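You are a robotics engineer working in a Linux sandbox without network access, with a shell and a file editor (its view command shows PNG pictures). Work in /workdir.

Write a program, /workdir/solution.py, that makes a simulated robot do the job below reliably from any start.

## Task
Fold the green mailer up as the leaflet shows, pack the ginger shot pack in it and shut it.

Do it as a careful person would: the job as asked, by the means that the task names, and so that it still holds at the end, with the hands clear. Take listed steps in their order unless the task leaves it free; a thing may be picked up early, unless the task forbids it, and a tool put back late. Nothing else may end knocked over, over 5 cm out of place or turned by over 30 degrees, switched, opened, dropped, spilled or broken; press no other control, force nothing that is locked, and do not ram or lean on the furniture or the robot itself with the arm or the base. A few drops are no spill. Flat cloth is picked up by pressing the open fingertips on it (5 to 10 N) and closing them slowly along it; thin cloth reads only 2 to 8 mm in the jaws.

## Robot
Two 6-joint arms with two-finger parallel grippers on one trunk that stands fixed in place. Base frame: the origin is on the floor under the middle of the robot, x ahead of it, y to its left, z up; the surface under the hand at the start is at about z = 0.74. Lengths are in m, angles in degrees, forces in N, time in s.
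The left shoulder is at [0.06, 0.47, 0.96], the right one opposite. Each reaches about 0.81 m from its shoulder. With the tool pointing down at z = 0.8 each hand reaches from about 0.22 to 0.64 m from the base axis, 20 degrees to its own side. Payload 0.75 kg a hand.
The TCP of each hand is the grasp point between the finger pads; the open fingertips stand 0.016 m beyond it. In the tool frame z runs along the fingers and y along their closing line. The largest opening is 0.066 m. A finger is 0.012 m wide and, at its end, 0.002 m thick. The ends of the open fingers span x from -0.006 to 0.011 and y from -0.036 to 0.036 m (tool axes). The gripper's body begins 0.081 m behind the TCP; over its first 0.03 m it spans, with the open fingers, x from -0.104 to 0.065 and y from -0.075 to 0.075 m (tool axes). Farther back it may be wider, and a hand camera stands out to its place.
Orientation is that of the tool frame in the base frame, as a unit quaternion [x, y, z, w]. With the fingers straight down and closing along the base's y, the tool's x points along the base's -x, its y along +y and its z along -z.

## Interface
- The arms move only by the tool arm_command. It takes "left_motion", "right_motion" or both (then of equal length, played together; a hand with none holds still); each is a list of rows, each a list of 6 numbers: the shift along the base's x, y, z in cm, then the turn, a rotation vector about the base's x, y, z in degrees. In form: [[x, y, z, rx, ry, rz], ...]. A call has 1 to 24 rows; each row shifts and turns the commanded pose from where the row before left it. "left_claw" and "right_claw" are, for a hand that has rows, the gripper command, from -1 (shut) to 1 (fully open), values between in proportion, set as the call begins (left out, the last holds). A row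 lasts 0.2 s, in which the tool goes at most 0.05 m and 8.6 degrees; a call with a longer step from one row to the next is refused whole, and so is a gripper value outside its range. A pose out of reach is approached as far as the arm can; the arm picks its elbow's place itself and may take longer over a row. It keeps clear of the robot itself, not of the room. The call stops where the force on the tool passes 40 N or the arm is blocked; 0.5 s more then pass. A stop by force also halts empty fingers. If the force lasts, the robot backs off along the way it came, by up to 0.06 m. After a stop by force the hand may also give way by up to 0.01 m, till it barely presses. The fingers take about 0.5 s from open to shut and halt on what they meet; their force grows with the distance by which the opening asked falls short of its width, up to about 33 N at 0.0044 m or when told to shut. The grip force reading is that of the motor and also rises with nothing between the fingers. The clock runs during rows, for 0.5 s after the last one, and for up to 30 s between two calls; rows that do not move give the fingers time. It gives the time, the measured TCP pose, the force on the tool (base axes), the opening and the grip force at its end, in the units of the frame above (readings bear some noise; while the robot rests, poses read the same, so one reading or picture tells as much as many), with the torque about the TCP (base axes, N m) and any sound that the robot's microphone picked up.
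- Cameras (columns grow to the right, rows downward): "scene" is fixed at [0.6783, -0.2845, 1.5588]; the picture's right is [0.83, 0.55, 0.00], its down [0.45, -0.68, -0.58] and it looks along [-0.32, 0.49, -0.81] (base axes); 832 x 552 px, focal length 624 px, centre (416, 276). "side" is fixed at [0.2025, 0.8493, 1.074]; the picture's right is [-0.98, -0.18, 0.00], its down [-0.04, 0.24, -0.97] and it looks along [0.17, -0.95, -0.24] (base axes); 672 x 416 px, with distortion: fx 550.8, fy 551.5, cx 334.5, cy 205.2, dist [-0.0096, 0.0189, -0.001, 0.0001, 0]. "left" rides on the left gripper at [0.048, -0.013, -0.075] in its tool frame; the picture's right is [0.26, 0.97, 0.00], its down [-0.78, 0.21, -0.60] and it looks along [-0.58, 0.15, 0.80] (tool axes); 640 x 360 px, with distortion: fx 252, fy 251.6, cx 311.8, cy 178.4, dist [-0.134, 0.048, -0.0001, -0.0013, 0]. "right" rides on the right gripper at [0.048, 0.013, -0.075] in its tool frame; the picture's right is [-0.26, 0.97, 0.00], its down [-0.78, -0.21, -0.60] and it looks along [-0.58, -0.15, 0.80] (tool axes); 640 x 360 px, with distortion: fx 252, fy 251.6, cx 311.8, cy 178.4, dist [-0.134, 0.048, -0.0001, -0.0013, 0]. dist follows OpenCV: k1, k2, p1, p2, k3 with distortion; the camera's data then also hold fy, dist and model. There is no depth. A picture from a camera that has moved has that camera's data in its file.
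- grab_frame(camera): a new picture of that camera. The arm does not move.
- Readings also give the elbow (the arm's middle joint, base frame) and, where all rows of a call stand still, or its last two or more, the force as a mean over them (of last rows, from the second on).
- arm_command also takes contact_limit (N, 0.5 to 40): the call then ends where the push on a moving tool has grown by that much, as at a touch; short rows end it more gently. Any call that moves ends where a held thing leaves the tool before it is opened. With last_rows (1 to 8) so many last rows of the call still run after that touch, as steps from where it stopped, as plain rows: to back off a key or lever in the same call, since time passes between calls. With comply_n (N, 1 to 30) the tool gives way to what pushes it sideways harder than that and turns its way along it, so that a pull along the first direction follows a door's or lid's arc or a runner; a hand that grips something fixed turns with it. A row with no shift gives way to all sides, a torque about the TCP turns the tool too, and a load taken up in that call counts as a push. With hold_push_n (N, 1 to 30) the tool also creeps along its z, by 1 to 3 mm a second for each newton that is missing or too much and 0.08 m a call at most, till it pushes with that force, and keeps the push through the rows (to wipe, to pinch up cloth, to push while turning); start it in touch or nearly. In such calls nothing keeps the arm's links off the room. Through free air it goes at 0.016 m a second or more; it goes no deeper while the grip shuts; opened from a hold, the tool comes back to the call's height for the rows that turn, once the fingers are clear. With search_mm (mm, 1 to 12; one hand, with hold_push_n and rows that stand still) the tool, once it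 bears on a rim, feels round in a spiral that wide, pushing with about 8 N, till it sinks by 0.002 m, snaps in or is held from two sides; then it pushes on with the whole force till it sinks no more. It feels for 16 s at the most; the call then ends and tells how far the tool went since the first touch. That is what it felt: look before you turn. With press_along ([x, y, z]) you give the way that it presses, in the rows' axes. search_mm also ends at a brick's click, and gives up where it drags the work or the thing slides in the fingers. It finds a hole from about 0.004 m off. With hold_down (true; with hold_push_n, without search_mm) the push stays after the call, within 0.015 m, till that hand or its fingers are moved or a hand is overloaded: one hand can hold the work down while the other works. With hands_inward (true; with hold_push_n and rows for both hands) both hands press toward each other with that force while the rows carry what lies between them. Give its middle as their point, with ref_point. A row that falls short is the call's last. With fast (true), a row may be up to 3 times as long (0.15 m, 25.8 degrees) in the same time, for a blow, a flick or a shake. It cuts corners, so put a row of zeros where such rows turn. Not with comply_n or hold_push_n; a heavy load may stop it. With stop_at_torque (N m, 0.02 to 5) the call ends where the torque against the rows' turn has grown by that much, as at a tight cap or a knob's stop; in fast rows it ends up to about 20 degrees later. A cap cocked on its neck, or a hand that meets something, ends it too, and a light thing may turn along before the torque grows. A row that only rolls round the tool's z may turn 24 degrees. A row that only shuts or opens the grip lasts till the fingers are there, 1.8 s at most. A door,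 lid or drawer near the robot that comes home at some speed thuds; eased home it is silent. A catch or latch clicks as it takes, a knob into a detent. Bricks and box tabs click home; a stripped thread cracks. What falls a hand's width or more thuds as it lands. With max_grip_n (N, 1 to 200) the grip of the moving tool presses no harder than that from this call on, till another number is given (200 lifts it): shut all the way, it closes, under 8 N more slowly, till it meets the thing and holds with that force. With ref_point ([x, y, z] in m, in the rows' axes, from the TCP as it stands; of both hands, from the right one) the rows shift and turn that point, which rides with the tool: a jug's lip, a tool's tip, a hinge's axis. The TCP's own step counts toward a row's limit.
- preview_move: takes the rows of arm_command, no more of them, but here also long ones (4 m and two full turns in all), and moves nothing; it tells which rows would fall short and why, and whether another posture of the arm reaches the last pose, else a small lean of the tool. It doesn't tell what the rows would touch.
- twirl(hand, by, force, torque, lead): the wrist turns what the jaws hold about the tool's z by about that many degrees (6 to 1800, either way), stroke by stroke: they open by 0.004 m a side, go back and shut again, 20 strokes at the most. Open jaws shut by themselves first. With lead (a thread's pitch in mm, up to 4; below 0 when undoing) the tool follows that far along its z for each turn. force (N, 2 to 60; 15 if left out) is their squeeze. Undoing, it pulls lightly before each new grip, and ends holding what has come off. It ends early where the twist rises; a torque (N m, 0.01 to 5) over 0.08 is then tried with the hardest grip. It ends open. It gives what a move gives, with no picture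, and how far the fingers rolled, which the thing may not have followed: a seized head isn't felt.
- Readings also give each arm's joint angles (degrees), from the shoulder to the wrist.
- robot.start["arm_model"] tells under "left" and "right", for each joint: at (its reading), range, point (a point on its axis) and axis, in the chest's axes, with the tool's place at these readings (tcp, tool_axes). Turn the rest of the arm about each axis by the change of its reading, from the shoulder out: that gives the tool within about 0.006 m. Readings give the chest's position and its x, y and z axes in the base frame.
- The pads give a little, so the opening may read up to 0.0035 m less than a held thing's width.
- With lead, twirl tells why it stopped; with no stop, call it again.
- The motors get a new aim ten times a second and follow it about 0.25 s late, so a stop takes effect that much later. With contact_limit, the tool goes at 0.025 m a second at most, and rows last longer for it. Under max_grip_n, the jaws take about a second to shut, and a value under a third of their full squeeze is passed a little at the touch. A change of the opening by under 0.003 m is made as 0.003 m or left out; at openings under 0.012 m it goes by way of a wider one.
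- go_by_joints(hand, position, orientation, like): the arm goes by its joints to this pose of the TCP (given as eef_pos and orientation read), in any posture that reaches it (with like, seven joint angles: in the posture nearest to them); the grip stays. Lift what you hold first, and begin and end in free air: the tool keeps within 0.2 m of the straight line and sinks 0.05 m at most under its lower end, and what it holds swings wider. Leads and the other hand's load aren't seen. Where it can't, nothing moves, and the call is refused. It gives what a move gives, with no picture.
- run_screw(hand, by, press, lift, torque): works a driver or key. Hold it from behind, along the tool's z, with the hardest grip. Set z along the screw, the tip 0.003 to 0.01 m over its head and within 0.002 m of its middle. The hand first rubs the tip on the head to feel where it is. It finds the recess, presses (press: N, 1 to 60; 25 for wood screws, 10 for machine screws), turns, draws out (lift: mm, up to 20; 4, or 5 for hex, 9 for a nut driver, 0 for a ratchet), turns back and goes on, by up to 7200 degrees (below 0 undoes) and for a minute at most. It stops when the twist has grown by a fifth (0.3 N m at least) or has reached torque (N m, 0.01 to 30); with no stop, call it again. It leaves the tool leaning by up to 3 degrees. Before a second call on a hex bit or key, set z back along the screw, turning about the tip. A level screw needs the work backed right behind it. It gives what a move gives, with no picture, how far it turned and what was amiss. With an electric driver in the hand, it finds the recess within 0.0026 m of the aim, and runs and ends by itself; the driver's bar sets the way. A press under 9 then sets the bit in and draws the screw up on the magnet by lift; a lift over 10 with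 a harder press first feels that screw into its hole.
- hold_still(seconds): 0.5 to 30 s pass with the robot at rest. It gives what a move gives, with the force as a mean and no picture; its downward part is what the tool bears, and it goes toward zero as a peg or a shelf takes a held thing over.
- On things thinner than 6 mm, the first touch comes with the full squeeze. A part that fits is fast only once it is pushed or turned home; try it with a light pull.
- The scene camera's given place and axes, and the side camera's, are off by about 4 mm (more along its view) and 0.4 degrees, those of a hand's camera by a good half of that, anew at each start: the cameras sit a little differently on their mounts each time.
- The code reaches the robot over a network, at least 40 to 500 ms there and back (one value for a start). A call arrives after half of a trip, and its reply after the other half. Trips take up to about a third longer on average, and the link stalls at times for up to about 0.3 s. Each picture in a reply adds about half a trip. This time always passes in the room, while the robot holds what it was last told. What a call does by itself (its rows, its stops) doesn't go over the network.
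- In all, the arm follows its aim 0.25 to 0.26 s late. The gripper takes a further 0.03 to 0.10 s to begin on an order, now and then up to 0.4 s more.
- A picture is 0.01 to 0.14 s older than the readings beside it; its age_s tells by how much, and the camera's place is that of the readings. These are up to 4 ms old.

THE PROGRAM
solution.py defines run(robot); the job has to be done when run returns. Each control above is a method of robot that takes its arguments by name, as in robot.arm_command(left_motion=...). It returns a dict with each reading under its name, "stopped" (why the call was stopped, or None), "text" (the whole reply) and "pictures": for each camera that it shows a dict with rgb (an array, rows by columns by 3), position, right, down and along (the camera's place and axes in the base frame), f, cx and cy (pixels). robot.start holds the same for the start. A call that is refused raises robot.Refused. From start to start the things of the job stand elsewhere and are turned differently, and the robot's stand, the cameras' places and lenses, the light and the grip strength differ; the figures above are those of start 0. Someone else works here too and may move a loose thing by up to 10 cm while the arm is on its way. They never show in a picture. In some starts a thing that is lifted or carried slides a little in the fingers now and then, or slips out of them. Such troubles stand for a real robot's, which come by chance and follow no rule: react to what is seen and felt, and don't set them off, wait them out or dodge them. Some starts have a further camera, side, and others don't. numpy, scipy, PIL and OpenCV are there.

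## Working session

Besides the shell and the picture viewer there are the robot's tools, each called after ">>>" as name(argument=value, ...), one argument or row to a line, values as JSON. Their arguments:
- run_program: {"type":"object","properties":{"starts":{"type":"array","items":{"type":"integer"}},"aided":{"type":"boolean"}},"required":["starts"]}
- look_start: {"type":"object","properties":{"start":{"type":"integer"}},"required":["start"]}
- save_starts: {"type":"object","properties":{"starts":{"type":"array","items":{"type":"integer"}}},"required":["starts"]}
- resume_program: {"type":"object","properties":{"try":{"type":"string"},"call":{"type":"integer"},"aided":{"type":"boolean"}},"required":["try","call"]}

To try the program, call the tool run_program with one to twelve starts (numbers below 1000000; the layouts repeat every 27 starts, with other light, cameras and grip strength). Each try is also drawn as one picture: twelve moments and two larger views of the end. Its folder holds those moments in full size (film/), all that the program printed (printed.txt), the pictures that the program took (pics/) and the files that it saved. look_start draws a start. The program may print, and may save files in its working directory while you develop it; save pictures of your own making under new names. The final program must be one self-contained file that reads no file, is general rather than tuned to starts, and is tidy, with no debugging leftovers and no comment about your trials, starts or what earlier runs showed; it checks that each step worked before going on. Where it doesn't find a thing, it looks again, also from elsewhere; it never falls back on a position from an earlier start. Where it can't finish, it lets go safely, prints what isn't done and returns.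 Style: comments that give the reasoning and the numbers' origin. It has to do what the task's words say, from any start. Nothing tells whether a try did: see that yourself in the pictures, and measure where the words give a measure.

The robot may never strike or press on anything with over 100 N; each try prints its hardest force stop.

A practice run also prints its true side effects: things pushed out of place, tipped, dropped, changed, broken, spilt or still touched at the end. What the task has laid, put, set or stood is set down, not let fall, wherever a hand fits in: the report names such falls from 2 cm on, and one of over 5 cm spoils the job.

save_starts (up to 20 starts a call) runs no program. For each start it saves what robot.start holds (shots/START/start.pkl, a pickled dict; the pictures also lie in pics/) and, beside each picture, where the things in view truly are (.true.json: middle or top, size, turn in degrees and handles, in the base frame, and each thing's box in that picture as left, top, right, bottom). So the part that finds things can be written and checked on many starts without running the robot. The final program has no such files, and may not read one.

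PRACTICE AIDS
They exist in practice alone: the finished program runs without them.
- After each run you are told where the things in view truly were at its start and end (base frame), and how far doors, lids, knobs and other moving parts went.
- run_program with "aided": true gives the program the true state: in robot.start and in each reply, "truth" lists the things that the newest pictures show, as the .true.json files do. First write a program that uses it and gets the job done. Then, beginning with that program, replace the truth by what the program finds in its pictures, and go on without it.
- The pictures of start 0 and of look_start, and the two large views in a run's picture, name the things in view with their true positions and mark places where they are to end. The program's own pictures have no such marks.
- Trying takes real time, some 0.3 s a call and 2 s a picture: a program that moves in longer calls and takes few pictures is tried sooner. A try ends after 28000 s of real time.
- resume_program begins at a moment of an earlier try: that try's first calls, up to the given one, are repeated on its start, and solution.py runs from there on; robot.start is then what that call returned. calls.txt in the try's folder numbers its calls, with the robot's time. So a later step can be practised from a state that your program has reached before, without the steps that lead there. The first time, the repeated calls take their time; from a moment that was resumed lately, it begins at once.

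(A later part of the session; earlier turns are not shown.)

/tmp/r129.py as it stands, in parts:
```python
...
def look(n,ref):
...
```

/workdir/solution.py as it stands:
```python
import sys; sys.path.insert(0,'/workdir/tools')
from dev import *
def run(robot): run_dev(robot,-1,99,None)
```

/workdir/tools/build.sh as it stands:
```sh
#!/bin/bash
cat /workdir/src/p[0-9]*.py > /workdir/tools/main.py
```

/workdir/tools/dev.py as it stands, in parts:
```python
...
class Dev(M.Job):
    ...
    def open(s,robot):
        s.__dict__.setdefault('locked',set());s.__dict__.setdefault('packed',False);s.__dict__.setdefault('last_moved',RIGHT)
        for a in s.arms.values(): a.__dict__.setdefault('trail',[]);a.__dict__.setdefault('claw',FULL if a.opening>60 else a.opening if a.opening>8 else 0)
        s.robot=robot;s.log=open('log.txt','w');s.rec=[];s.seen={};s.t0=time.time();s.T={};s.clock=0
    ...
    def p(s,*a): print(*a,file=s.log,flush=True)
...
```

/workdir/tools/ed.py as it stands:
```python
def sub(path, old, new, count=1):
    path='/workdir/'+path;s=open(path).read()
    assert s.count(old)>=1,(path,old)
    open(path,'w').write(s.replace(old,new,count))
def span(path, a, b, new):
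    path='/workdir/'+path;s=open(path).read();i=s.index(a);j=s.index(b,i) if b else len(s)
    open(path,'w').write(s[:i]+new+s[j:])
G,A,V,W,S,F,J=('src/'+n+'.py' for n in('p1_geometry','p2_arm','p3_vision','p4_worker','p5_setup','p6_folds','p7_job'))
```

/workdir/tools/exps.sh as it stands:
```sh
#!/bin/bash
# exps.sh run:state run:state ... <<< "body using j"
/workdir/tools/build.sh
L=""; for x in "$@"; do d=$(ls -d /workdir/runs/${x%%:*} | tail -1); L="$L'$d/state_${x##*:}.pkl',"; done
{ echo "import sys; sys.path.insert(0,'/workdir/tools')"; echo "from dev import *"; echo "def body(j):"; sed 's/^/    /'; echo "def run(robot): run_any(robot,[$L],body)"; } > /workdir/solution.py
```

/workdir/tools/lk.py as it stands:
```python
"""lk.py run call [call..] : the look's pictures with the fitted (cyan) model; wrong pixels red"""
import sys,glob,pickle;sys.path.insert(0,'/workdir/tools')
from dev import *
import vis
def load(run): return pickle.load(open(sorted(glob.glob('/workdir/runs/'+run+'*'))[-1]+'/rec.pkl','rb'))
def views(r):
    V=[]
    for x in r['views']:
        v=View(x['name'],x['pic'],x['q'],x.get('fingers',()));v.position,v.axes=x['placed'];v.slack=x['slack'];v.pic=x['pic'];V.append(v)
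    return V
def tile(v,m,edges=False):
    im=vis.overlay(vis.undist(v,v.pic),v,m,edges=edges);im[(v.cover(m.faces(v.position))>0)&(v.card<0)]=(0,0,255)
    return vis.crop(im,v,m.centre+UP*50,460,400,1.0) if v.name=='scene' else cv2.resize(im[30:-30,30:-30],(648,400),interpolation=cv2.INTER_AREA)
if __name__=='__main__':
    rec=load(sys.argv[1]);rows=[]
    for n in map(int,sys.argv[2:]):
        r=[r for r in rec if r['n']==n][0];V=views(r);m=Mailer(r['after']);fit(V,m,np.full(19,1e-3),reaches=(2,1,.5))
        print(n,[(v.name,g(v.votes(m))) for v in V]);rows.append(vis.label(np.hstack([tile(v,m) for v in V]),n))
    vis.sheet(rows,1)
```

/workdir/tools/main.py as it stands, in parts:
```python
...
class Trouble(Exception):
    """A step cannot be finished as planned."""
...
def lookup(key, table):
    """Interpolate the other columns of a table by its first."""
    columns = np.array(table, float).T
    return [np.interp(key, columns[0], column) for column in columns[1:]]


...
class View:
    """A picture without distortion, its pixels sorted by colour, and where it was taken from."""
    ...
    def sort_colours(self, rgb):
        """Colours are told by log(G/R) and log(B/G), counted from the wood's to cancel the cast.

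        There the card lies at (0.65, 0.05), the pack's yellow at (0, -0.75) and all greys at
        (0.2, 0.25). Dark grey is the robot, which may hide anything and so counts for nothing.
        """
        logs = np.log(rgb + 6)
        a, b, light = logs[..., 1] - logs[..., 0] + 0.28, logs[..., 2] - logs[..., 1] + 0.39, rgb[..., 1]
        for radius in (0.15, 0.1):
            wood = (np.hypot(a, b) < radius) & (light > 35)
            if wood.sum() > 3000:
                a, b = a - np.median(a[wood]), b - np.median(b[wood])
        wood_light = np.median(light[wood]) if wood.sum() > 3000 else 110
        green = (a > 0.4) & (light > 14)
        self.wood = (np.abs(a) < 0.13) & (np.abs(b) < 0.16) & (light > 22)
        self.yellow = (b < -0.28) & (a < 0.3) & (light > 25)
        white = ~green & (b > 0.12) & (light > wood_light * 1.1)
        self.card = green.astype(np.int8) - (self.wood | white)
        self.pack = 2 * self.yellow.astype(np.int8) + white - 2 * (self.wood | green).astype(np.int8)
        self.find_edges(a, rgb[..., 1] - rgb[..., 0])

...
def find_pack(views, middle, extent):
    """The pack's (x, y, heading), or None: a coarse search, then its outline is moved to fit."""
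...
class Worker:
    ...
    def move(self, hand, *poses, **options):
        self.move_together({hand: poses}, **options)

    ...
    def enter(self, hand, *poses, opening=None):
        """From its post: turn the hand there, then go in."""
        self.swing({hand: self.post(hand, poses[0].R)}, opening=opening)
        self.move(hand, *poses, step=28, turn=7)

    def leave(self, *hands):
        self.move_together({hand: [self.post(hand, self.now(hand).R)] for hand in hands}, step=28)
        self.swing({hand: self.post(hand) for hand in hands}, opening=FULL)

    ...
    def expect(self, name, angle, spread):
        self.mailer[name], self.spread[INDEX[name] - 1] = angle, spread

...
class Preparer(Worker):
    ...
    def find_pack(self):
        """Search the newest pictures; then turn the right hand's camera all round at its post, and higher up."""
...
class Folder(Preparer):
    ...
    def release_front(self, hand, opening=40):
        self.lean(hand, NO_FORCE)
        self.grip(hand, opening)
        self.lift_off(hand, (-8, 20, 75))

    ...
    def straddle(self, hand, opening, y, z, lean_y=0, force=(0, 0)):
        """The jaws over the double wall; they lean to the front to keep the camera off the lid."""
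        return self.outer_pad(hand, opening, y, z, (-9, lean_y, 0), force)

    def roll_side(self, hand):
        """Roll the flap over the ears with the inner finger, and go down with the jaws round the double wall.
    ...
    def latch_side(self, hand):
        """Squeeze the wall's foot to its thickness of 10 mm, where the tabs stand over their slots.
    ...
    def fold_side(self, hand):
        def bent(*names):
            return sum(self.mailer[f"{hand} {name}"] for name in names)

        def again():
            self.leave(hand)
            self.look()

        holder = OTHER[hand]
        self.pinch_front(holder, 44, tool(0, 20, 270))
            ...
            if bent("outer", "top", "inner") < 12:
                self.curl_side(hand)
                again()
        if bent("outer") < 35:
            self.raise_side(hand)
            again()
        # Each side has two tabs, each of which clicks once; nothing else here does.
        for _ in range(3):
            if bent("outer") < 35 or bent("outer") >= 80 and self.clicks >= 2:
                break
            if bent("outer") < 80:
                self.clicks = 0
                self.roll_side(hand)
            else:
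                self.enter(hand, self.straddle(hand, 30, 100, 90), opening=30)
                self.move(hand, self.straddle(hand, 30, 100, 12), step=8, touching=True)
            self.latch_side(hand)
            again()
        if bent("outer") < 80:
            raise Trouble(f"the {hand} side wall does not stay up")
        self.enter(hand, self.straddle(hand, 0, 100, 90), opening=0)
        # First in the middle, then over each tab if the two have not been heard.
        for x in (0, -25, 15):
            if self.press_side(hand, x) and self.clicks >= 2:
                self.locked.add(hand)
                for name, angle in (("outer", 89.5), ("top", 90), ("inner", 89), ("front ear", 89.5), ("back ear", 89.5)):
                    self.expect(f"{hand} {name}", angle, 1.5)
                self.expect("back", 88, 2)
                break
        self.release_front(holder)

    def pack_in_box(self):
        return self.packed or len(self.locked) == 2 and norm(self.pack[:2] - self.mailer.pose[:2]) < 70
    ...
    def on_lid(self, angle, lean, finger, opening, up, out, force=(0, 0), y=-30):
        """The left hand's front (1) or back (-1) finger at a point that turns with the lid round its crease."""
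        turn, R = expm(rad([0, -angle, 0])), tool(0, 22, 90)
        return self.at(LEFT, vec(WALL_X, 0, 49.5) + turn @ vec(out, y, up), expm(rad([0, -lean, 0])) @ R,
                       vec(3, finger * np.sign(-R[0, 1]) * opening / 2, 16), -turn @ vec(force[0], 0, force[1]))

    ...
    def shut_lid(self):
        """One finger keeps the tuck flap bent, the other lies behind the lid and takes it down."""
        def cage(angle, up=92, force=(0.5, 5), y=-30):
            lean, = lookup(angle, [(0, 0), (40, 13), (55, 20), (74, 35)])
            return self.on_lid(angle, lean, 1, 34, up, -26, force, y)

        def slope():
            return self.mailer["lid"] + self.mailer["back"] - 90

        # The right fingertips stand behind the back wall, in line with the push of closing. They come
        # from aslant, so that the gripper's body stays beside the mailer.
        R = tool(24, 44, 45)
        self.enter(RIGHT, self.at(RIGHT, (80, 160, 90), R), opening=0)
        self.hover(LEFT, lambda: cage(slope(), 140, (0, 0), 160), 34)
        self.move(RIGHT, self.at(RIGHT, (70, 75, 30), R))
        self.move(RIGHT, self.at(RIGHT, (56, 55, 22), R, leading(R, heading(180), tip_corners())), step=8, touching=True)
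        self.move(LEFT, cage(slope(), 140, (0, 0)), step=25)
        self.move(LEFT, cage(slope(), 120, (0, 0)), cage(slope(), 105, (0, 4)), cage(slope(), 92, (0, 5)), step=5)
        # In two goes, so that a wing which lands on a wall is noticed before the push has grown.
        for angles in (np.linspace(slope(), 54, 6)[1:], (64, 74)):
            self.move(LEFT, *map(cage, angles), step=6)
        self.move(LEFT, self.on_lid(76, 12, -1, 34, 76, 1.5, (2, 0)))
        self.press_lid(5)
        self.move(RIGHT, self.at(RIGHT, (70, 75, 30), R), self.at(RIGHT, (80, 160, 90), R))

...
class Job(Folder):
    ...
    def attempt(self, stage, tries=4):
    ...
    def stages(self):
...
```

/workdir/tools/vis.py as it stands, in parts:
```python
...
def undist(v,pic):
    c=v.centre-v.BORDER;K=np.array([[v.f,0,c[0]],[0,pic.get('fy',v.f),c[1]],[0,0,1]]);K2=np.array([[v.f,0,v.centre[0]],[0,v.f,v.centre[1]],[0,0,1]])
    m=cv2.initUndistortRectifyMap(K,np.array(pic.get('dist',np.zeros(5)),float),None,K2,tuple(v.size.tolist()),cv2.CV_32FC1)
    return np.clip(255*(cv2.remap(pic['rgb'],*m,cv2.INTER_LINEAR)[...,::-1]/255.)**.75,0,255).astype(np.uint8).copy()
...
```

View /workdir/view/a.png

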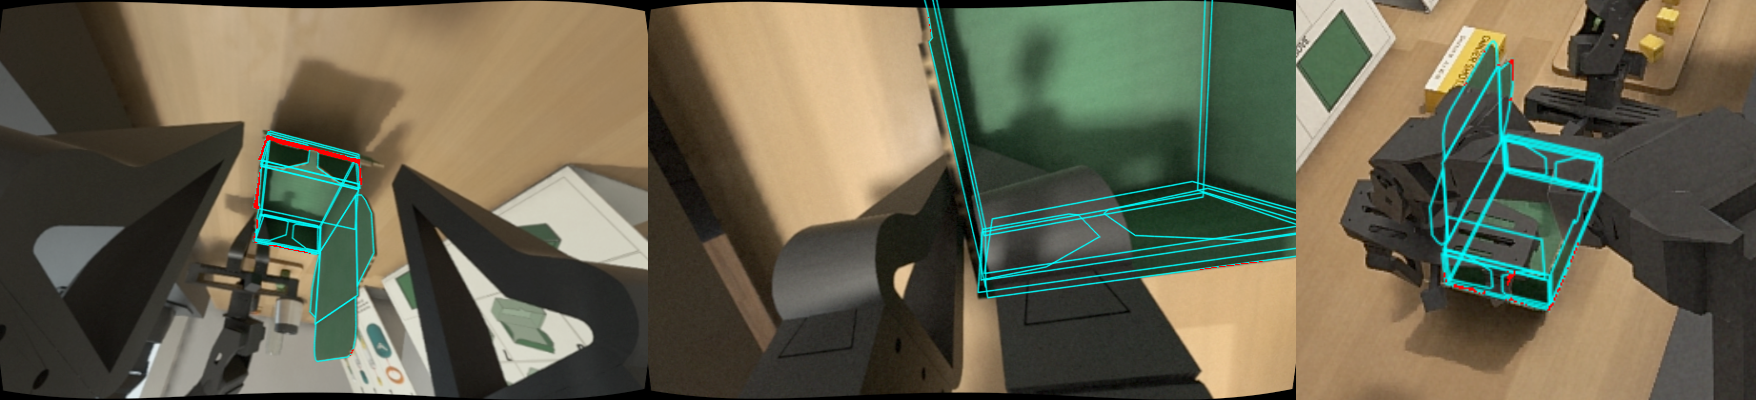

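```bash
cd /workdir; for d in runs/067* runs/071* runs/074*; do grep -A5 "latch_side" $d/log.txt | grep "^L" | grep -o "\(L\|R\)outer=[0-9]*/[0-9]* \(L\|R\)top=[0-9]*/[0-9]* \(L\|R\)inner=[0-9]*/[0-9]*" | sed -E 's/(L|R)(outer|top|inner)=//g' | tr '\n' ';'; done; echo; sed -n 140,204p runs/074_start131/log.txt | grep -v "^\." | cut -c1-170 | head -30; sed -n 160,220p src/p5_setup.py
```

```text
87/90 58/80 84/99;88/90 60/78 85/101;87/90 60/81 85/98;87/90 60/80 85/99;89/90 60/80 85/99;85/90 60/79 85/100;87/90 60/81 85/98;93/90 60/80 85/99;88/90 60/78 85/101;88/90 60/81 85/98;88/90 60/80 85/98;87/89 60/82 85/97;86/89 63/82 86/97;85/90 58/81 86/98;88/89 60/82 85/97;86/90 59/75 85/104;86/90 60/79 85/100;86/90 58/80 84/99;88/90 60/78 85/101;88/90 60/82 85/97;87/89 61/82 85/97;88/89 60/82 85/97;88/90 60/81 85/98;90/89 60/83 85/96;86/89 62/83 86/96;87/89 60/82 85/97;87/89 60/84 85/95;88/90 60/81 85/98;89/89 60/82 85/97;87/90 60/82 85/97;92/89 90/94 89/86;87/90 61/78 85/101;85/90 59/81 84/98;89/89 60/82 85/97;85/89 57/82 84/97;88/89 60/82 85/97;93/89 90/94 89/85;84/89 57/82 84/97;89/89 60/82 85/97;86/90 61/81 85/98;89/89 60/82 85/97;92/89 90/94 89/85;89/89 60/82 85/97;89/90 60/78 85/101;89/90 60/81 85/98;87/89 58/82 84/97;88/89 60/83 85/96;92/89 90/95 89/84;
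== 3 call 197 clock 339 real 348
PACK 481,-222,74 err -2.8,-0.3,-2.5
PARK [ 480. -240. -150.]
  198 enter:863 r(-118,168,135) e(-0,-1,-0) w66/0 | 0,0,-0
TOOK 483,-223,-105 err 0.2,-1.0,-0.6 w 53.4 lean 0 beyond -1.3
  204 park_pack:1128 r(-39,324,67) e(-3,0,-3) w53/8 | -0,0,-0 pack(-37,-324,65,-46,t0) inhand(-1,-1,2)
  205 park_pack:1129 r(-48,338,67) e(-1,1,-3) w53/8 | -0,0,-0 pack(-46,-338,64,88,t0) inhand(-3,0,3)
  206 park_pack:1130 r(-47,338,31) e(-1,1,-2) w53/8 | -0,0,-0 pack(-45,-338,29,88,t0) inhand(-3,-0,2)
  207 park_pack:1131 r(-48,338,21) e(-1,1,-2) w53/8 | -0,0,-0 pack(-46,-339,18,88,t0) inhand(-3,-0,3)
L 214 park_pack:1135 340,70,32 err 0.1,0.3,-0.2 doubt 0.005
TROUBLE 248 Trouble('the pack is not to be seen')
L 257 stand_by:1836 340,70,32 err -0.1,0.0,-0.2 doubt 0.004 back=35/35
PACK 483,-247,27 err 1.0,-5.9,-3.0
L 262 hold_down:1296 341,70,32 err -0.3,0.3,-0.2 doubt 0.001
L 268 fold_back:1375 341,70,32 err -0.2,0.1,-0.2 doubt 0.001
  276 fold_back:1383 l(21,6,31) e(-2,-1,10) w0/23 | -0,0,-0 back=140 Lbe=-6 Rbe=-6
  278 fold_back:1386 l(31,7,32) e(1,-1,3) w0/23 | -0,0,-0 back=131 Lbe=-2 Rbe=-2
  279 fold_back:1387 l(90,189,110) e(-0,-1,-0) w0/23 | -1,0,-0 back=84
L 285 let_spring_back:1326 339,69,32 err 0.2,-0.1,-0.1 doubt 0.008 back=84/84
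L 290 stand_by:1836 339,69,32 err 0.1,-0.1,-0.1 doubt 0.009

    def work_area(self):
        """Where card and right hand have still to pass lower than the pack is high."""
        def slide(mailer, goal):
            return [mailer.at(pose) for pose in between(mailer.pose, goal, (30, 30, 9))]

        def zone(place, x0, x1, width):
            points = np.array([(x, -y, 0) for x in np.linspace(x0, x1, 15) for y in np.linspace(0, width, 18)])
            return points @ yaw(place[2]).T + vec(*place[:2], 0)

        places, zones = [self.mailer], [zone(FOR_LID, -70, 90, 100)]
        if self.mailer["front"] < 60:
            zones.append(zone(self.for_walls, -160, -100, 70))
        if self.mailer["back"] < 60:
            places += slide(self.mailer, self.for_walls)
            places.append(Mailer(places[-1].state))
            places[-1]["front"] = places[-1]["back"] = 90
        if self.mailer["right front ear"] < 60:
            zones += [zone(FOR_SIDES, -110, 35, 150), zone(FOR_SIDES, 35, 105, 180)]
        if RIGHT not in self.locked:
            places += slide(places[-1], FOR_SIDES)
            zones.append(zone(FOR_SIDES, -30, 35, 250))
        else:
            places += slide(self.mailer, FOR_LID)
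        return cKDTree(np.vstack([place.points() for place in places] + zones)[:, :2])

    def clutter(self):
        """Points of the table that no camera sees bare, or where one sees another thing."""
        cells = np.array([(x, y, TABLE) for x in range(180, 700, 6) for y in range(-420, 200, 6)], float)
        bare, taken = np.zeros(len(cells), bool), np.zeros(len(cells), bool)
        for view in self.views:
            ours = view.cover(self.mailer.faces(view.position)) | pack_cover(view, self.pack)
            ours = cv2.dilate(ours, np.ones((13, 13), np.uint8)) > 0
            other = (((view.card != 0) & ~view.wood) | view.yellow) & ~ours
            taken |= view.sample(cv2.erode(other.astype(np.uint8), np.ones((3, 3), np.uint8)), cells) > 0
            bare |= view.sample(view.wood | ours, cells) > 0
        return cKDTree(cells[taken | ~bare, :2])

    def parking_place(self):
        """None if the pack may stay; else a near place out of the way with most room round it."""
        outline, work_area = pack_points(15)[::3, :2], self.work_area()
        box = Mailer().at(FOR_LID)
        for name in ("front", "back", "left outer", "right outer", "left top", "right top", "left inner", "right inner"):
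            box[name] = 90

        def room(tree, places):
            return vec(*[tree.query(place[:2] + outline @ yaw(place[2])[:2, :2].T)[0].min() for place in places])

        if room(work_area, [self.pack])[0] > 12 and self.pack_grasp(self.pack, box)[0] is not None:
            return None
        places = np.array([(x, y, turn) for x in range(264, 580, 12) for y in range(-300, 0, 12)
                           for turn in range(-225, -45, 15)], float)
        places = places[room(work_area, places) > 22]
        score = np.minimum(room(self.clutter(), places), 55) - 0.06 * norm(places[:, :2] - self.pack[:2], axis=1)
        for place in places[np.argsort(-score)[:300]]:
            poses = [self.pack_pose(place, tool(0, 0, 0), z) for z in (23, 70)]
            if self.reaches(RIGHT, poses, spare=-5) and self.clears(poses, self.mailer) and self.clears(poses, box):
                return place
        raise Trouble("there is no room to put the pack aside")

    def park_pack(self, place):
```

```bash
cd /workdir; python3 - <<'E'
import cv2,numpy as np,glob
fs=[f for f in sorted(glob.glob('runs/074_start131/pics/*.png')) if 212<=int(f.split('/')[-1][:3])<=256]
print([f.split('/')[-1] for f in fs])
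fs=[f for f in fs if 'right' in f][:10]+[f for f in fs if 'scene' in f][:2]
t=[cv2.putText(cv2.resize(cv2.imread(f),(420,236),interpolation=cv2.INTER_AREA),f.split('/')[-1][:3],(5,20),0,.7,(0,255,255),2) for f in fs]
cv2.imwrite('view/a.png',np.vstack([np.hstack(t[i:i+4]) for i in range(0,12,4)]))
E
```

```text
['222_left.png', '223_right.png', '224_scene.png', '227_right.png', '240_left.png', '241_right.png', '242_scene.png', '244_right.png', '245_scene.png', '248_right.png', '249_scene.png', '253_right.png', '254_scene.png']Traceback (most recent call last):
  File "<stdin>", line 6, in <module>
    return _nx.concatenate(arrs, 1, dtype=dtype, casting=casting)
           ~~~~~~~~~~~~~~~^^^^^^^^^^^^^^^^^^^^^^^^^^^^^^^^^^^^^^^
ValueError: need at least one array to concatenate
```

View /workdir/view/a.png

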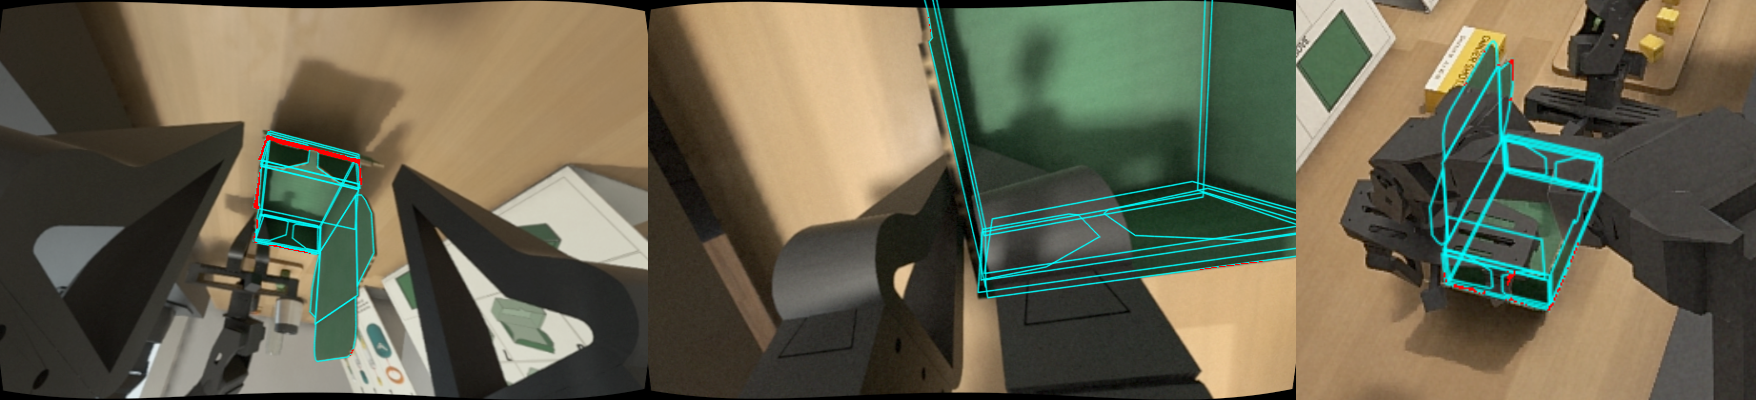

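```bash
cd /workdir; python3 - <<'E'
import cv2,numpy as np,glob
fs=[f for f in sorted(glob.glob('runs/074_start131/pics/*.png')) if 240<=int(f.split('/')[-1][:3])<=290]
fs=[f for f in fs if 'right' in f][:10]+[f for f in fs if 'scene' in f][:2]
t=[cv2.putText(cv2.resize(cv2.imread(f),(420,236),interpolation=cv2.INTER_AREA),f.split('/')[-1][:3],(5,20),0,.7,(0,255,255),2) for f in fs]
cv2.imwrite('view/a.png',np.vstack([np.hstack(t[i:i+4]) for i in range(0,12,4)]))
E
```

```text
(no output)
```

View /workdir/view/a.png

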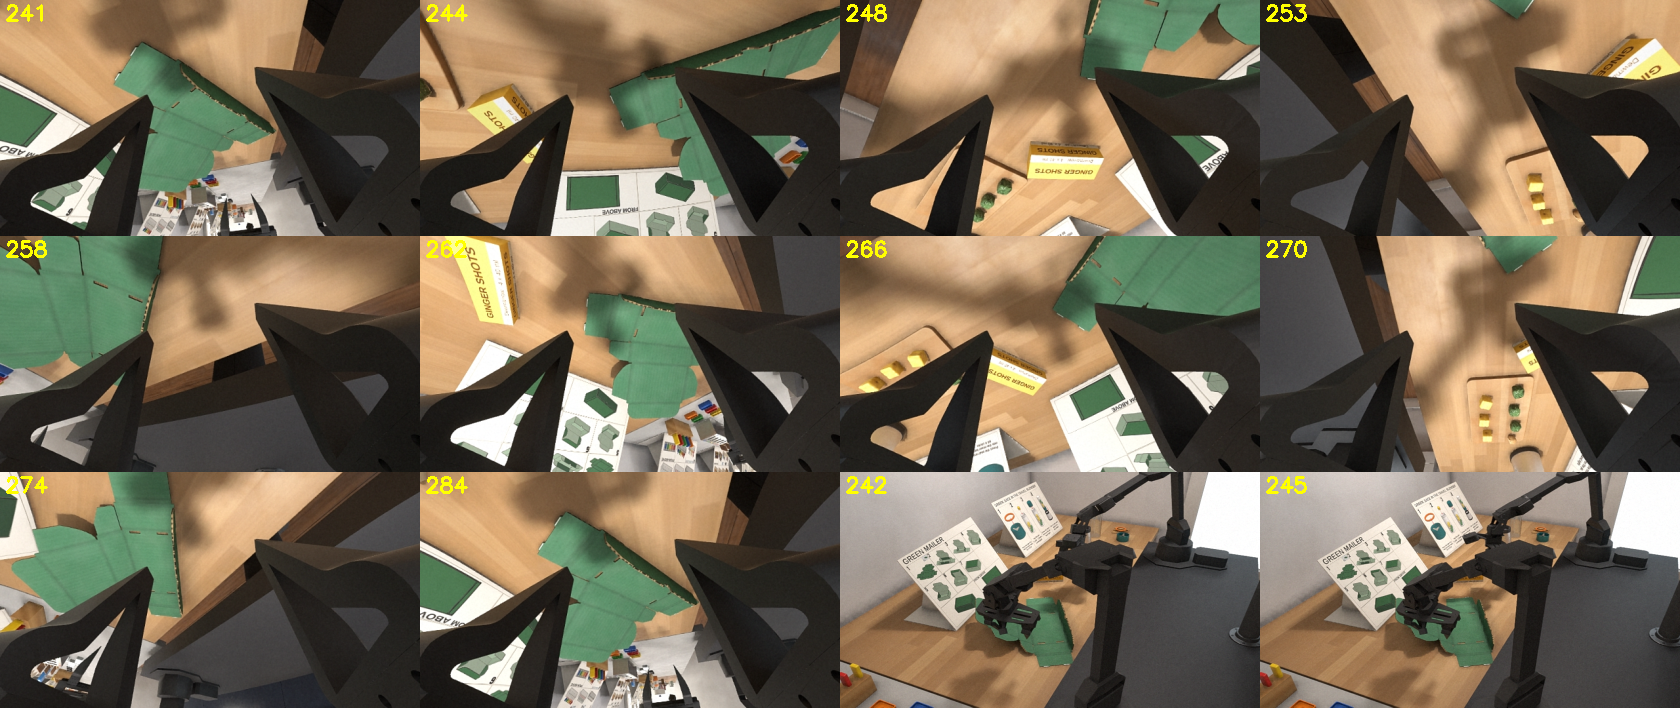

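```bash
cd /workdir; cat > /tmp/r131.py <<'E'
import sys,json;sys.path.insert(0,'/workdir/tools')
from lk import *
def pic(n,name):
    f=f'runs/074_start131/pics/{n:03d}_{name}';p=json.load(open(f+'.json'));p['rgb']=cv2.imread(f+'.png')[...,::-1];return p
T=[]
for n in (248,262,266):
    V=[View('right',pic(n,'right')),View('scene',pic(n+1,'scene'))]
    print(n,find_pack(V,(470,-100),(270,380)),find_pack(V[:1],(470,-100),(270,380)),find_pack(V[:1],(480,-240),(30,30)))
    v=V[0];im=vis.undist(v,pic(n,'right')).copy();im[v.yellow]=(0,255,255);im[v.wood]=(60,90,130);T.append(cv2.resize(im,(560,350)))
cv2.imwrite('view/a.png',np.hstack(T))
E
python3 /tmp/r131.py
```

```text
248 [ 511.5 -234.8   36.4] [ 511.5 -234.8   36.4] [ 511.3 -234.8   36.4]
262 None None None
266 [ 513.4 -246.1   34.9] [ 524.3 -239.2   34.9] [ 522.2 -240.9   35.2]
```

View /workdir/view/a.png

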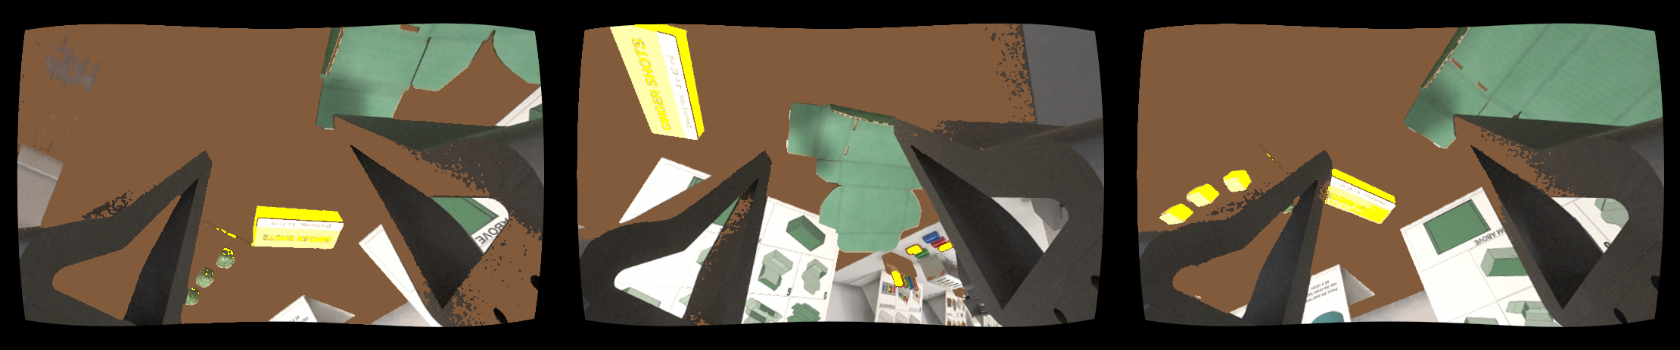

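```bash
cd /workdir; cat > /tmp/col.py <<'E'
import sys,json,glob;sys.path.insert(0,'/workdir/tools')
from lk import *
def ab(rgb):
    logs=np.log(rgb+6);a,b,light=logs[...,1]-logs[...,0]+.28,logs[...,2]-logs[...,1]+.39,rgb[...,1];o=np.zeros(2)
    for radius in (.15,.1):
        wood=(np.hypot(a,b)<radius)&(light>35)
        if wood.sum()>3000: d=np.median(a[wood]),np.median(b[wood]);a,b=a-d[0],b-d[1];o+=d
    return a,b,o,np.median(light[wood])
for n,pts in ((248,[(430,262),(425,252),(420,247)]),(262,[(95,60),(110,100),(135,60)]),(266,[(280,215),(250,205)])):
    rgb=cv2.GaussianBlur(cv2.imread(f'runs/074_start131/pics/{n:03d}_right.png')[...,::-1].astype(np.float32),(0,0),.8);a,b,o,wl=ab(rgb)
    m=(rgb[...,0]>235)&(rgb[...,1]>225)&(rgb[...,2]<190)
    print(n,o.round(3),wl,m.sum(),np.percentile(rgb[m],[10,50,90],axis=0).round().tolist(),'a',np.percentile(a[m],[10,50,90]).round(2).tolist(),'b',np.percentile(b[m],[10,50,90]).round(2).tolist())
    k=(a>.4)&(rgb[...,1]>14);print('  green a',np.percentile(a[k],[1,10,50]).round(2).tolist(),'b',np.percentile(b[k],[1,10,50,90]).round(2).tolist())
E
python3 /tmp/col.py
```

```text
248 [0.  0.1] 157.07968 1901 [[249.0, 241.0, 139.0], [254.0, 253.0, 146.0], [255.0, 255.0, 154.0]] a [0.2, 0.23, 0.24] b [-0.24, -0.21, -0.14]
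  green a [0.42, 0.55, 0.61] b [-0.11, 0.01, 0.05, 0.07]
262 [0.  0.1] 166.46645 4859 [[251.0, 245.0, 147.0], [254.0, 254.0, 152.0], [255.0, 255.0, 155.0]] a [0.22, 0.24, 0.24] b [-0.18, -0.17, -0.15]
  green a [0.42, 0.54, 0.62] b [-0.1, 0.02, 0.05, 0.07]
266 [0.  0.1] 154.8335 2076 [[249.0, 238.0, 129.0], [254.0, 250.0, 139.0], [255.0, 254.0, 159.0]] a [0.19, 0.22, 0.23] b [-0.3, -0.25, -0.13]
  green a [0.43, 0.57, 0.62] b [-0.07, 0.01, 0.03, 0.05]
```

```bash
cd /workdir; python3 - <<'E'
import sys; sys.path.insert(0,'/workdir/tools')
from ed import *
sub(V,'''        self.yellow = (b < -0.28) & (a < 0.3) & (light > 25)
''','''        # In bright light the yellow's red and green are clipped, which makes it paler.
        self.yellow = (b < -0.28) & (a < 0.3) & (light > 25) | (b < -0.1) & ~green & (light > 225)
''')
sub(F,'''        def again():
            self.leave(hand)
            self.look()

        holder''','''        def stays_up():
            return bent("outer") >= 80 and bent("top", "inner") > 110

        def again():
            self.leave(hand)
            self.look()

        holder''')
sub(F,'''            if bent("outer") < 35 or bent("outer") >= 80 and self.clicks >= 2:
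                break
            if bent("outer") < 80:
                self.clicks = 0
                self.roll_side(hand)
            else:
                self.enter(hand, self.straddle(hand, 30, 100, 90), opening=30)
                self.move(hand, self.straddle(hand, 30, 100, 12), step=8, touching=True)
            self.latch_side(hand)
            again()
        if bent("outer") < 80:
''','''            if bent("outer") < 35 or stays_up() and self.clicks >= 2:
                break
            if stays_up():
                self.enter(hand, self.straddle(hand, 30, 100, 90), opening=30)
                self.move(hand, self.straddle(hand, 30, 100, 12), step=8, touching=True)
            else:
                self.clicks = 0
                self.roll_side(hand)
            self.latch_side(hand)
            again()
        if not stays_up():
''')
sub(F,'''                self.expect("back", 88, 2)
                break
        self.release_front(holder)
''','''                self.expect("back", 88, 2)
                self.release_front(holder)
                return
        raise Trouble(f"the tabs of the {hand} side wall have not clicked home")
''')
sub(F,'''        def cage(angle, up=92, force=(0.5, 5), y=-30):
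            lean, = lookup(angle, [(0, 0), (40, 13), (55, 20), (74, 35)])
            return self.on_lid(angle, lean, 1, 34, up, -26, force, y)
''','''        def cage(angle, opening=28, up=92, force=(0.5, 5), y=-30):
            lean, = lookup(angle, [(0, 0), (40, 13), (55, 20), (74, 35)])
            return self.on_lid(angle, lean, 1, opening, up, -9 - opening / 2, force, y)
''')
sub(F,"lambda: cage(slope(), 140, (0, 0), 160), 34)","lambda: cage(slope(), 34, 140, (0, 0), 160), 34)")
sub(F,'''        self.move(LEFT, cage(slope(), 140, (0, 0)), step=25)
        self.move(LEFT, cage(slope(), 120, (0, 0)), cage(slope(), 105, (0, 4)), cage(slope(), 92, (0, 5)), step=5)
''','''        self.move(LEFT, cage(slope(), 34, 140, (0, 0)), step=25)
        self.move(LEFT, cage(slope(), 34, 120, (0, 0)), cage(slope(), 34, 105, (0, 4)), cage(slope(), 34, 96, (0, 4)), step=5)
        # The bent flap stands 37 mm out from the lid. Wider jaws would slip off its end and wedge it between them.
        self.move(LEFT, cage(slope()), opening=28, still=2)
''')
sub(F,"self.move(LEFT, self.on_lid(76, 12, -1, 34, 76, 1.5, (2, 0)))","self.move(LEFT, self.on_lid(76, 12, -1, 34, 76, 1.5, (2, 0)), opening=34)")
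E
tools/exps.sh 074_start128:11 074_start134:11 071_start25:11 <<'E'
j.look(shift=8)
for st in j.stages()[11:]: j.attempt(st)
E
python3 /tmp/r131.py; grep "^== 11" runs/071_start25/log.txt
```

```text
248 [ 512.  -235.5   36.3] [ 512.2 -235.7   36.8] [ 512.9 -235.5   35.6]
262 [ 525.1 -243.1   36. ] [ 524.8 -243.7   36. ] [ 524.5 -243.9   34.5]
266 [ 524.8 -239.4   35.2] [ 523.7 -240.3   35.2] [ 523.3 -240.1   35.2]
== 11 call 580 clock 1154 real 1182
```

>>> resume_program(
  try="074_start128",
  call=596,
  aided=true,
)

```text
start 128: the program ran to its end; ended at 1176 s after 29 calls; force stops 0; side effects: none; picture: runs/075_start128/film.png
truly, at the start (base frame, m): green mailer middle [0.356, 0.056, 0.741], turned -68.0 degrees; ginger shot pack middle [0.449, -0.194, 0.758], turned 91.0 degrees; green mailer inside top [0.36, 0.058, 0.743], turned -68.0 degrees; green mailer left back ear middle [0.385, 0.184, 0.741], turned to 0.0 degrees (shut 90.0, open 0.0); green mailer left outer wall middle [0.313, 0.16, 0.741], turned to -0.0 degrees (shut 90.0, open 0.0); green mailer back wall middle [0.427, 0.085, 0.741], turned to -0.0 degrees (shut 90.0, open 0.0); green mailer left lid wing middle [0.461, 0.201, 0.741], turned to 0.0 degrees (shut 90.0, open 0.0); green mailer left wall top middle [0.303, 0.186, 0.741], turned to 0.0 degrees (shut 90.0, open 0.0); green mailer left inner wall middle [0.293, 0.21, 0.741], turned to 0.0 degrees (shut 90.0, open 0.0); green mailer lid middle [0.496, 0.114, 0.741], turned to -0.0 degrees (shut 90.0, open 0.0); green mailer left front ear middle [0.245, 0.127, 0.741], turned to -0.0 degrees (shut 90.0, open 0.0); green mailer front wall middle [0.285, 0.027, 0.741], turned to 0.0 degrees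 (shut 90.0, open 0.0); green mailer tuck flap middle [0.562, 0.14, 0.741], turned to 0.0 degrees (shut 90.0, open 0.0); green mailer right back ear middle [0.466, -0.015, 0.741], turned to 0.0 degrees (shut 90.0, open 0.0); green mailer right front ear middle [0.327, -0.072, 0.741], turned to -0.0 degrees (shut 90.0, open 0.0); green mailer right lid wing middle [0.533, 0.027, 0.741], turned to 0.0 degrees (shut 90.0, open 0.0)
truly, at the end (base frame, m): green mailer middle [0.366, 0.005, 0.741], turned -94.0 degrees; ginger shot pack middle [0.368, 0.006, 0.761], turned 86.0 degrees; green mailer inside top [0.37, 0.004, 0.743], turned -94.0 degrees; green mailer left wall top middle [0.372, 0.09, 0.789], turned to 94.5 degrees (shut 90.0, open 0.0); green mailer right wall top middle [0.36, -0.08, 0.789], turned to 94.0 degrees (shut 90.0, open 0.0); green mailer right outer wall middle [0.36, -0.084, 0.766], turned to 89.4 degrees (shut 90.0, open 0.0); green mailer left outer wall middle [0.373, 0.093, 0.766], turned to 89.4 degrees (shut 90.0, open 0.0); green mailer left front ear middle [0.342, 0.092, 0.764], turned to 89.4 degrees (shut 90.0, open 0.0); green mailer right back ear middle [0.39, -0.082, 0.764], turned to 89.5 degrees (shut 90.0, open 0.0); green mailer left inner wall middle [0.372, 0.086, 0.765], turned to 84.6 degrees (shut 90.0, open 0.0); green mailer right inner wall middle [0.361, -0.076, 0.765], turned to 85.1 degrees (shut 90.0, open 0.0); green mailer right front ear middle [0.33, -0.078, 0.764], turned to 89.4 degrees (shut 90.0, open 0.0); green mailer left lid wing middle [0.371, 0.078, 0.77], turned to 101.6 degrees (shut 90.0, open 0.0); green mailer right lid wing middle [0.361, -0.068, 0.77], turned to 103.4 degrees (shut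 90.0, open 0.0); green mailer left back ear middle [0.402, 0.088, 0.764], turned to 89.5 degrees (shut 90.0, open 0.0); kale wad middle [0.381, -0.35, 0.764], turned -85.0 degrees
truly, parts that move: green mailer left back ear turns from 90 (shut) to 0 (open) degrees: 0 at the start, -22.4 to 152.2 on the way, 89.5 at the end; green mailer left outer wall turns from 90 (shut) to 0 (open) degrees: -0 at the start, -0.6 to 90.6 on the way, 89.4 at the end; green mailer back wall turns from 90 (shut) to 0 (open) degrees: -0 at the start, -0 to 145.8 on the way, 91.3 at the end; green mailer left lid wing turns from 90 (shut) to 0 (open) degrees: 0 at the start, -0.2 to 172 on the way, 101.6 at the end; green mailer left wall top turns from 90 (shut) to 0 (open) degrees: 0 at the start, 0 to 99.9 on the way, 94.5 at the end; green mailer left inner wall turns from 90 (shut) to 0 (open) degrees: 0 at the start, 0 to 99.7 on the way, 84.6 at the end; green mailer lid turns from 90 (shut) to 0 (open) degrees: -0 at the start, -0 to 91.3 on the way, 91.3 at the end; green mailer left front ear turns from 90 (shut) to 0 (open) degrees: -0 at the start, -8.7 to 143.7 on the way, 89.4 at the end
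```

>>> resume_program(
  try="074_start134",
  call=578,
  aided=true,
)

```text
start 134: the program ran to its end; ended at 1079 s after 29 calls; force stops 0; side effects: none; picture: runs/076_start134/film.png
truly, at the start (base frame, m): green mailer middle [0.358, 0.054, 0.741], turned -93.0 degrees; ginger shot pack middle [0.537, -0.212, 0.758], turned 97.0 degrees; green mailer inside top [0.362, 0.054, 0.743], turned -93.0 degrees; green mailer left front ear middle [0.288, 0.165, 0.741], turned to -0.0 degrees (shut 90.0, open 0.0); green mailer left outer wall middle [0.363, 0.167, 0.741], turned to -0.0 degrees (shut 90.0, open 0.0); green mailer left wall top middle [0.365, 0.194, 0.741], turned to 0.0 degrees (shut 90.0, open 0.0); green mailer left inner wall middle [0.366, 0.221, 0.741], turned to 0.0 degrees (shut 90.0, open 0.0); green mailer front wall middle [0.282, 0.058, 0.741], turned to 0.0 degrees (shut 90.0, open 0.0); green mailer right inner wall middle [0.35, -0.112, 0.741], turned to 0.0 degrees (shut 90.0, open 0.0); green mailer left back ear middle [0.438, 0.158, 0.741], turned to 0.0 degrees (shut 90.0, open 0.0); green mailer right wall top middle [0.351, -0.085, 0.741], turned to 0.0 degrees (shut 90.0, open 0.0); pineapple cube middle [0.41, -0.375, 0.764], turned -111.0 degrees; green mailer back wall middle [0.435, 0.051, 0.741], turned to -0.0 degrees (shut 90.0, open 0.0); kale wad middle [0.481, -0.35, 0.764], turned -85.0 degrees; green mailer right outer wall middle [0.353, -0.058, 0.741], turned to 0.0 degrees (shut 90.0, open 0.0); green mailer right back ear middle [0.428, -0.057, 0.741], turned to 0.0 degrees (shut 90.0, open 0.0)
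truly, at the end (base frame, m): green mailer middle [0.353, 0.0, 0.741], turned -96.0 degrees; ginger shot pack middle [0.358, 0.0, 0.761], turned 82.0 degrees; green mailer inside top [0.357, 0.0, 0.743], turned -96.0 degrees; green mailer right wall top middle [0.344, -0.085, 0.789], turned to 94.3 degrees (shut 90.0, open 0.0); green mailer left wall top middle [0.362, 0.085, 0.789], turned to 91.3 degrees (shut 90.0, open 0.0); green mailer right outer wall middle [0.344, -0.088, 0.766], turned to 89.4 degrees (shut 90.0, open 0.0); green mailer left front ear middle [0.332, 0.088, 0.764], turned to 89.4 degrees (shut 90.0, open 0.0); green mailer left outer wall middle [0.363, 0.088, 0.766], turned to 89.4 degrees (shut 90.0, open 0.0); green mailer right back ear middle [0.374, -0.088, 0.764], turned to 89.5 degrees (shut 90.0, open 0.0); green mailer right inner wall middle [0.345, -0.081, 0.765], turned to 84.8 degrees (shut 90.0, open 0.0); green mailer left inner wall middle [0.362, 0.081, 0.766], turned to 87.8 degrees (shut 90.0, open 0.0); green mailer right front ear middle [0.314, -0.081, 0.764], turned to 89.4 degrees (shut 90.0, open 0.0); green mailer right lid wing middle [0.346, -0.073, 0.77], turned to 103.1 degrees (shut 90.0, open 0.0); green mailer left lid wing middle [0.361, 0.073, 0.77], turned to 101.4 degrees (shut 90.0, open 0.0); green mailer left back ear middle [0.392, 0.082, 0.763], turned to 89.5 degrees (shut 90.0, open 0.0); pineapple cube middle [0.41, -0.375, 0.764], turned -111.0 degrees
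truly, parts that move: green mailer left front ear turns from 90 (shut) to 0 (open) degrees: -0 at the start, -11.3 to 142.1 on the way, 89.4 at the end; green mailer left outer wall turns from 90 (shut) to 0 (open) degrees: -0 at the start, -0 to 90.6 on the way, 89.4 at the end; green mailer left wall top turns from 90 (shut) to 0 (open) degrees: 0 at the start, 0 to 99.8 on the way, 91.3 at the end; green mailer left inner wall turns from 90 (shut) to 0 (open) degrees: 0 at the start, 0 to 98.6 on the way, 87.8 at the end; green mailer front wall turns from 90 (shut) to 0 (open) degrees: 0 at the start, 0 to 139.9 on the way, 89.1 at the end; green mailer right inner wall turns from 90 (shut) to 0 (open) degrees: 0 at the start, 0 to 99.3 on the way, 84.8 at the end; green mailer left back ear turns from 90 (shut) to 0 (open) degrees: 0 at the start, -13.5 to 146.9 on the way, 89.5 at the end; green mailer right wall top turns from 90 (shut) to 0 (open) degrees: 0 at the start, -0.2 to 98.5 on the way, 94.3 at the end
```

```bash
cd /workdir; for r in 075_start128 076_start134; do echo == $r; cat runs/$r/log.txt | grep -v "back_off\|leave\|enter\|stand_by:.*r(" | sed -E 's/ (Lbe|Lfe|Rbe|Rfe|Rtop|Rinner|Ltop|Linner)=[0-9]+\/[0-9]+//g'| cut -c1-130 | tail -13; done
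```

```text
== 075_start128
. 609 shut_lid:1782 l(37,-30,189) e(0,-0,1) w34/0 | -0,1,-0
  610 shut_lid:1783 l(36,-32,145) e(-3,-1,1) w34/0 | -0,1,-0 tuck=105
  611 shut_lid:1785 l(36,-31,141) e(-3,-1,1) w28/0 | -0,1,-0 tuck=114
  612 shut_lid:1788 l(-20,-31,99) e(3,-1,9) w28/4 | -0,1,-0 back=92 lid=47 tuck=118
  613 shut_lid:1788 l(-31,-30,63) e(-0,0,2) w28/4 | 4,2,-2 lid=74 tuck=114 pack(1,2,21,-0,t0)
  614 shut_lid:1789 l(-37,-28,68) e(0,2,2) w34/1 | 3,2,-4 tuck=100 pack(2,2,21,-0,t0)
  615 press_lid:1796 l(-45,-28,60) e(-0,2,-0) w42/0 | -1,1,-6 lid=82 tuck=96 pack(1,1,21,-0,t0)
  616 press_lid:1796 l(-45,-29,52) e(0,1,-0) w42/0 | -1,1,-6 lid=88 tuck=91
  617 press_lid:1796 l(-46,-28,47) e(-0,2,-0) w42/1 | -1,1,-6 lid=91 tuck=88
. 619 press_lid:1800 l(-43,-29,120) e(0,1,-1) w42/0 | -1,1,-6
. 620 shut_lid:1791 r(80,159,91) e(-1,-1,1) w0/22 | -1,1,-6
L 625 stand_by:1843 363,6,-4 err -0.2,-0.8,-0.1 doubt 0.025 front=92/89 lid=88/91 tuck=89/88 Louter=92/89 Lwing=99/102 Rwing=108/1
== end call 625 clock 1175 real 68
== 076_start134
. 591 shut_lid:1782 l(45,-30,190) e(-0,0,-0) w34/0 | -1,-1,-1
  592 shut_lid:1783 l(43,-30,147) e(-3,0,1) w34/0 | -1,-1,-1 tuck=102
  593 shut_lid:1785 l(42,-30,144) e(-3,-0,2) w28/0 | -1,-1,-1 tuck=110
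  594 shut_lid:1788 l(-20,-29,98) e(2,1,8) w29/4 | 2,-1,-1 back=92 lid=46 tuck=114 pack(5,-0,21,-3,t0)
  595 shut_lid:1788 l(-30,-29,66) e(1,1,5) w29/4 | 3,-1,-2 lid=70
  596 shut_lid:1789 l(-36,-28,66) e(1,2,1) w33/0 | 7,1,-6 lid=74 tuck=101 pack(4,-0,21,-2,t0)
  597 press_lid:1796 l(-43,-28,60) e(2,2,1) w42/0 | 4,1,-7 lid=80 tuck=98 pack(4,-0,21,-2,t0)
  598 press_lid:1796 l(-43,-28,53) e(2,2,1) w42/1 | 4,1,-7 lid=86 tuck=94
  599 press_lid:1796 l(-46,-26,45) e(-0,4,-3) w42/1 | 4,1,-7 lid=91 tuck=88
. 601 press_lid:1800 l(-43,-30,121) e(-0,0,0) w42/0 | 4,1,-7
. 602 shut_lid:1791 r(80,161,90) e(0,1,0) w0/18 | 4,1,-7
L 607 stand_by:1843 358,0,-6 err -0.9,1.2,-0.2 doubt 0.022 lid=87/91 tuck=92/88
== end call 607 clock 1079 real 71
```

```bash
cd /workdir; python3 - <<'E'
import cv2,numpy as np,glob
fs=[f for f in sorted(glob.glob('runs/073_start124/pics/*.png')) if 538<=int(f.split('/')[-1][:3])<=582 and 'left' not in f]
t=[]
for f in fs:
    im=cv2.imread(f)
    t.append(cv2.putText(cv2.resize(im,(420,236),interpolation=cv2.INTER_AREA),f.split('/')[-1][:3],(5,20),0,.7,(0,255,255),2))
while len(t)%4:t.append(t[0]*0)
cv2.imwrite('view/a.png',np.vstack([np.hstack(t[i:i+4]) for i in range(0,len(t),4)]))
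E
sed -n '505,535p' runs/073_start124/calls.txt | awk '{printf "%s:%s:%s ",$1,$2,substr($4,1,4)}'; sed -n '/^== 8 /,/^== 9 /p' runs/074_start124/log.txt | grep -v "^\. .*\(leave\|enter\|stand_by\)" | cut -c1-150
```

```text
505:899.2:grab 506:899.3:grab 507:901.9:arm_ 508:904.7:arm_ 509:904.7:grab 510:906.4:arm_ 511:908.0:arm_ 512:910.4:arm_ 513:911.4:arm_ 514:913.1:arm_ 515:914.9:arm_ 516:916.3:arm_ 517:917.5:arm_ 518:918.9:arm_ 519:920.0:arm_ 520:922.4:arm_ 521:924.0:arm_ 522:924.1:grab 523:924.2:grab 524:924.4:grab 525:926.5:arm_ 526:929.9:arm_ 527:929.9:grab 528:931.6:arm_ 529:933.2:arm_ 530:935.6:arm_ 531:936.9:arm_ 532:940.6:arm_ 533:944.2:arm_ 534:946.6:arm_ 535:948.4:arm_ == 8 call 528 clock 938 real 1197
PACK 537,-241,-98 err 0.7,1.6,0.1
  529 enter:863 r(-13,205,135) e(1,1,-0) w66/0 | 0,1,0
. 532 take_pack:1052 r(177,247,49) e(0,0,-1) w66/0 | 0,1,0
. 533 take_pack:1053 r(177,246,23) e(0,-1,-0) w66/0 | 0,1,0
. 534 take_pack:1055 r(176,246,20) e(-1,-0,-3) w53/8 | 0,1,0
TOOK 538,-241,-98 err 2.1,1.6,0.1 w 53.4 lean 0 beyond 0.1
  535 put_pack_in:1656 r(175,247,42) e(-2,-0,-3) w53/8 | 0,1,0 pack(175,-249,40,-9,t0) inhand(2,0,2)
  537 put_pack_in:1657 r(-11,2,91) e(-1,2,-1) w53/8 | 0,1,0 pack(-9,-3,90,-0,t15) inhand(0,-1,1)
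  538 put_pack_in:1659 r(-5,1,42) e(0,1,-2) w53/8 | 0,1,0 pack(-4,-2,41,-0,t15) inhand(0,-1,1)
  539 set_down:1645 r(-2,1,29) e(1,1,-2) w53/8 | 0,1,0 pack(-0,-2,28,-0,t15) inhand(0,-1,1)
  540 release_pack:1139 r(-1,0,29) e(2,1,-2) w61/0 | -5,1,-1 pack(6,-2,21,-0,t0) inhand(1,0,8)
. 541 set_down:1647 r(-16,0,91) e(0,1,1) w61/0 | -5,1,-1
. 542 put_pack_in:1664 r(-20,35,101) e(-0,0,1) w66/0 | -5,1,-1
L 545 put_pack_in:1665 352,2,1 err -0.4,1.3,-0.1 doubt 0.013 Ltop=90/94 Linner=89/86 Rtop=90/93 Rinner=89/86
  546 put_pack_in:1681 r(-17,149,99) e(-1,-1,-1) w66/0 | -0,1,-0
L 551 stand_by:1836 351,5,0 err -0.1,-1.6,0.1 doubt 0.012 Ltop=90/94 Linner=89/86 Rtop=90/93 Rinner=89/86
== 9 call 551 clock 972 real 1232
```

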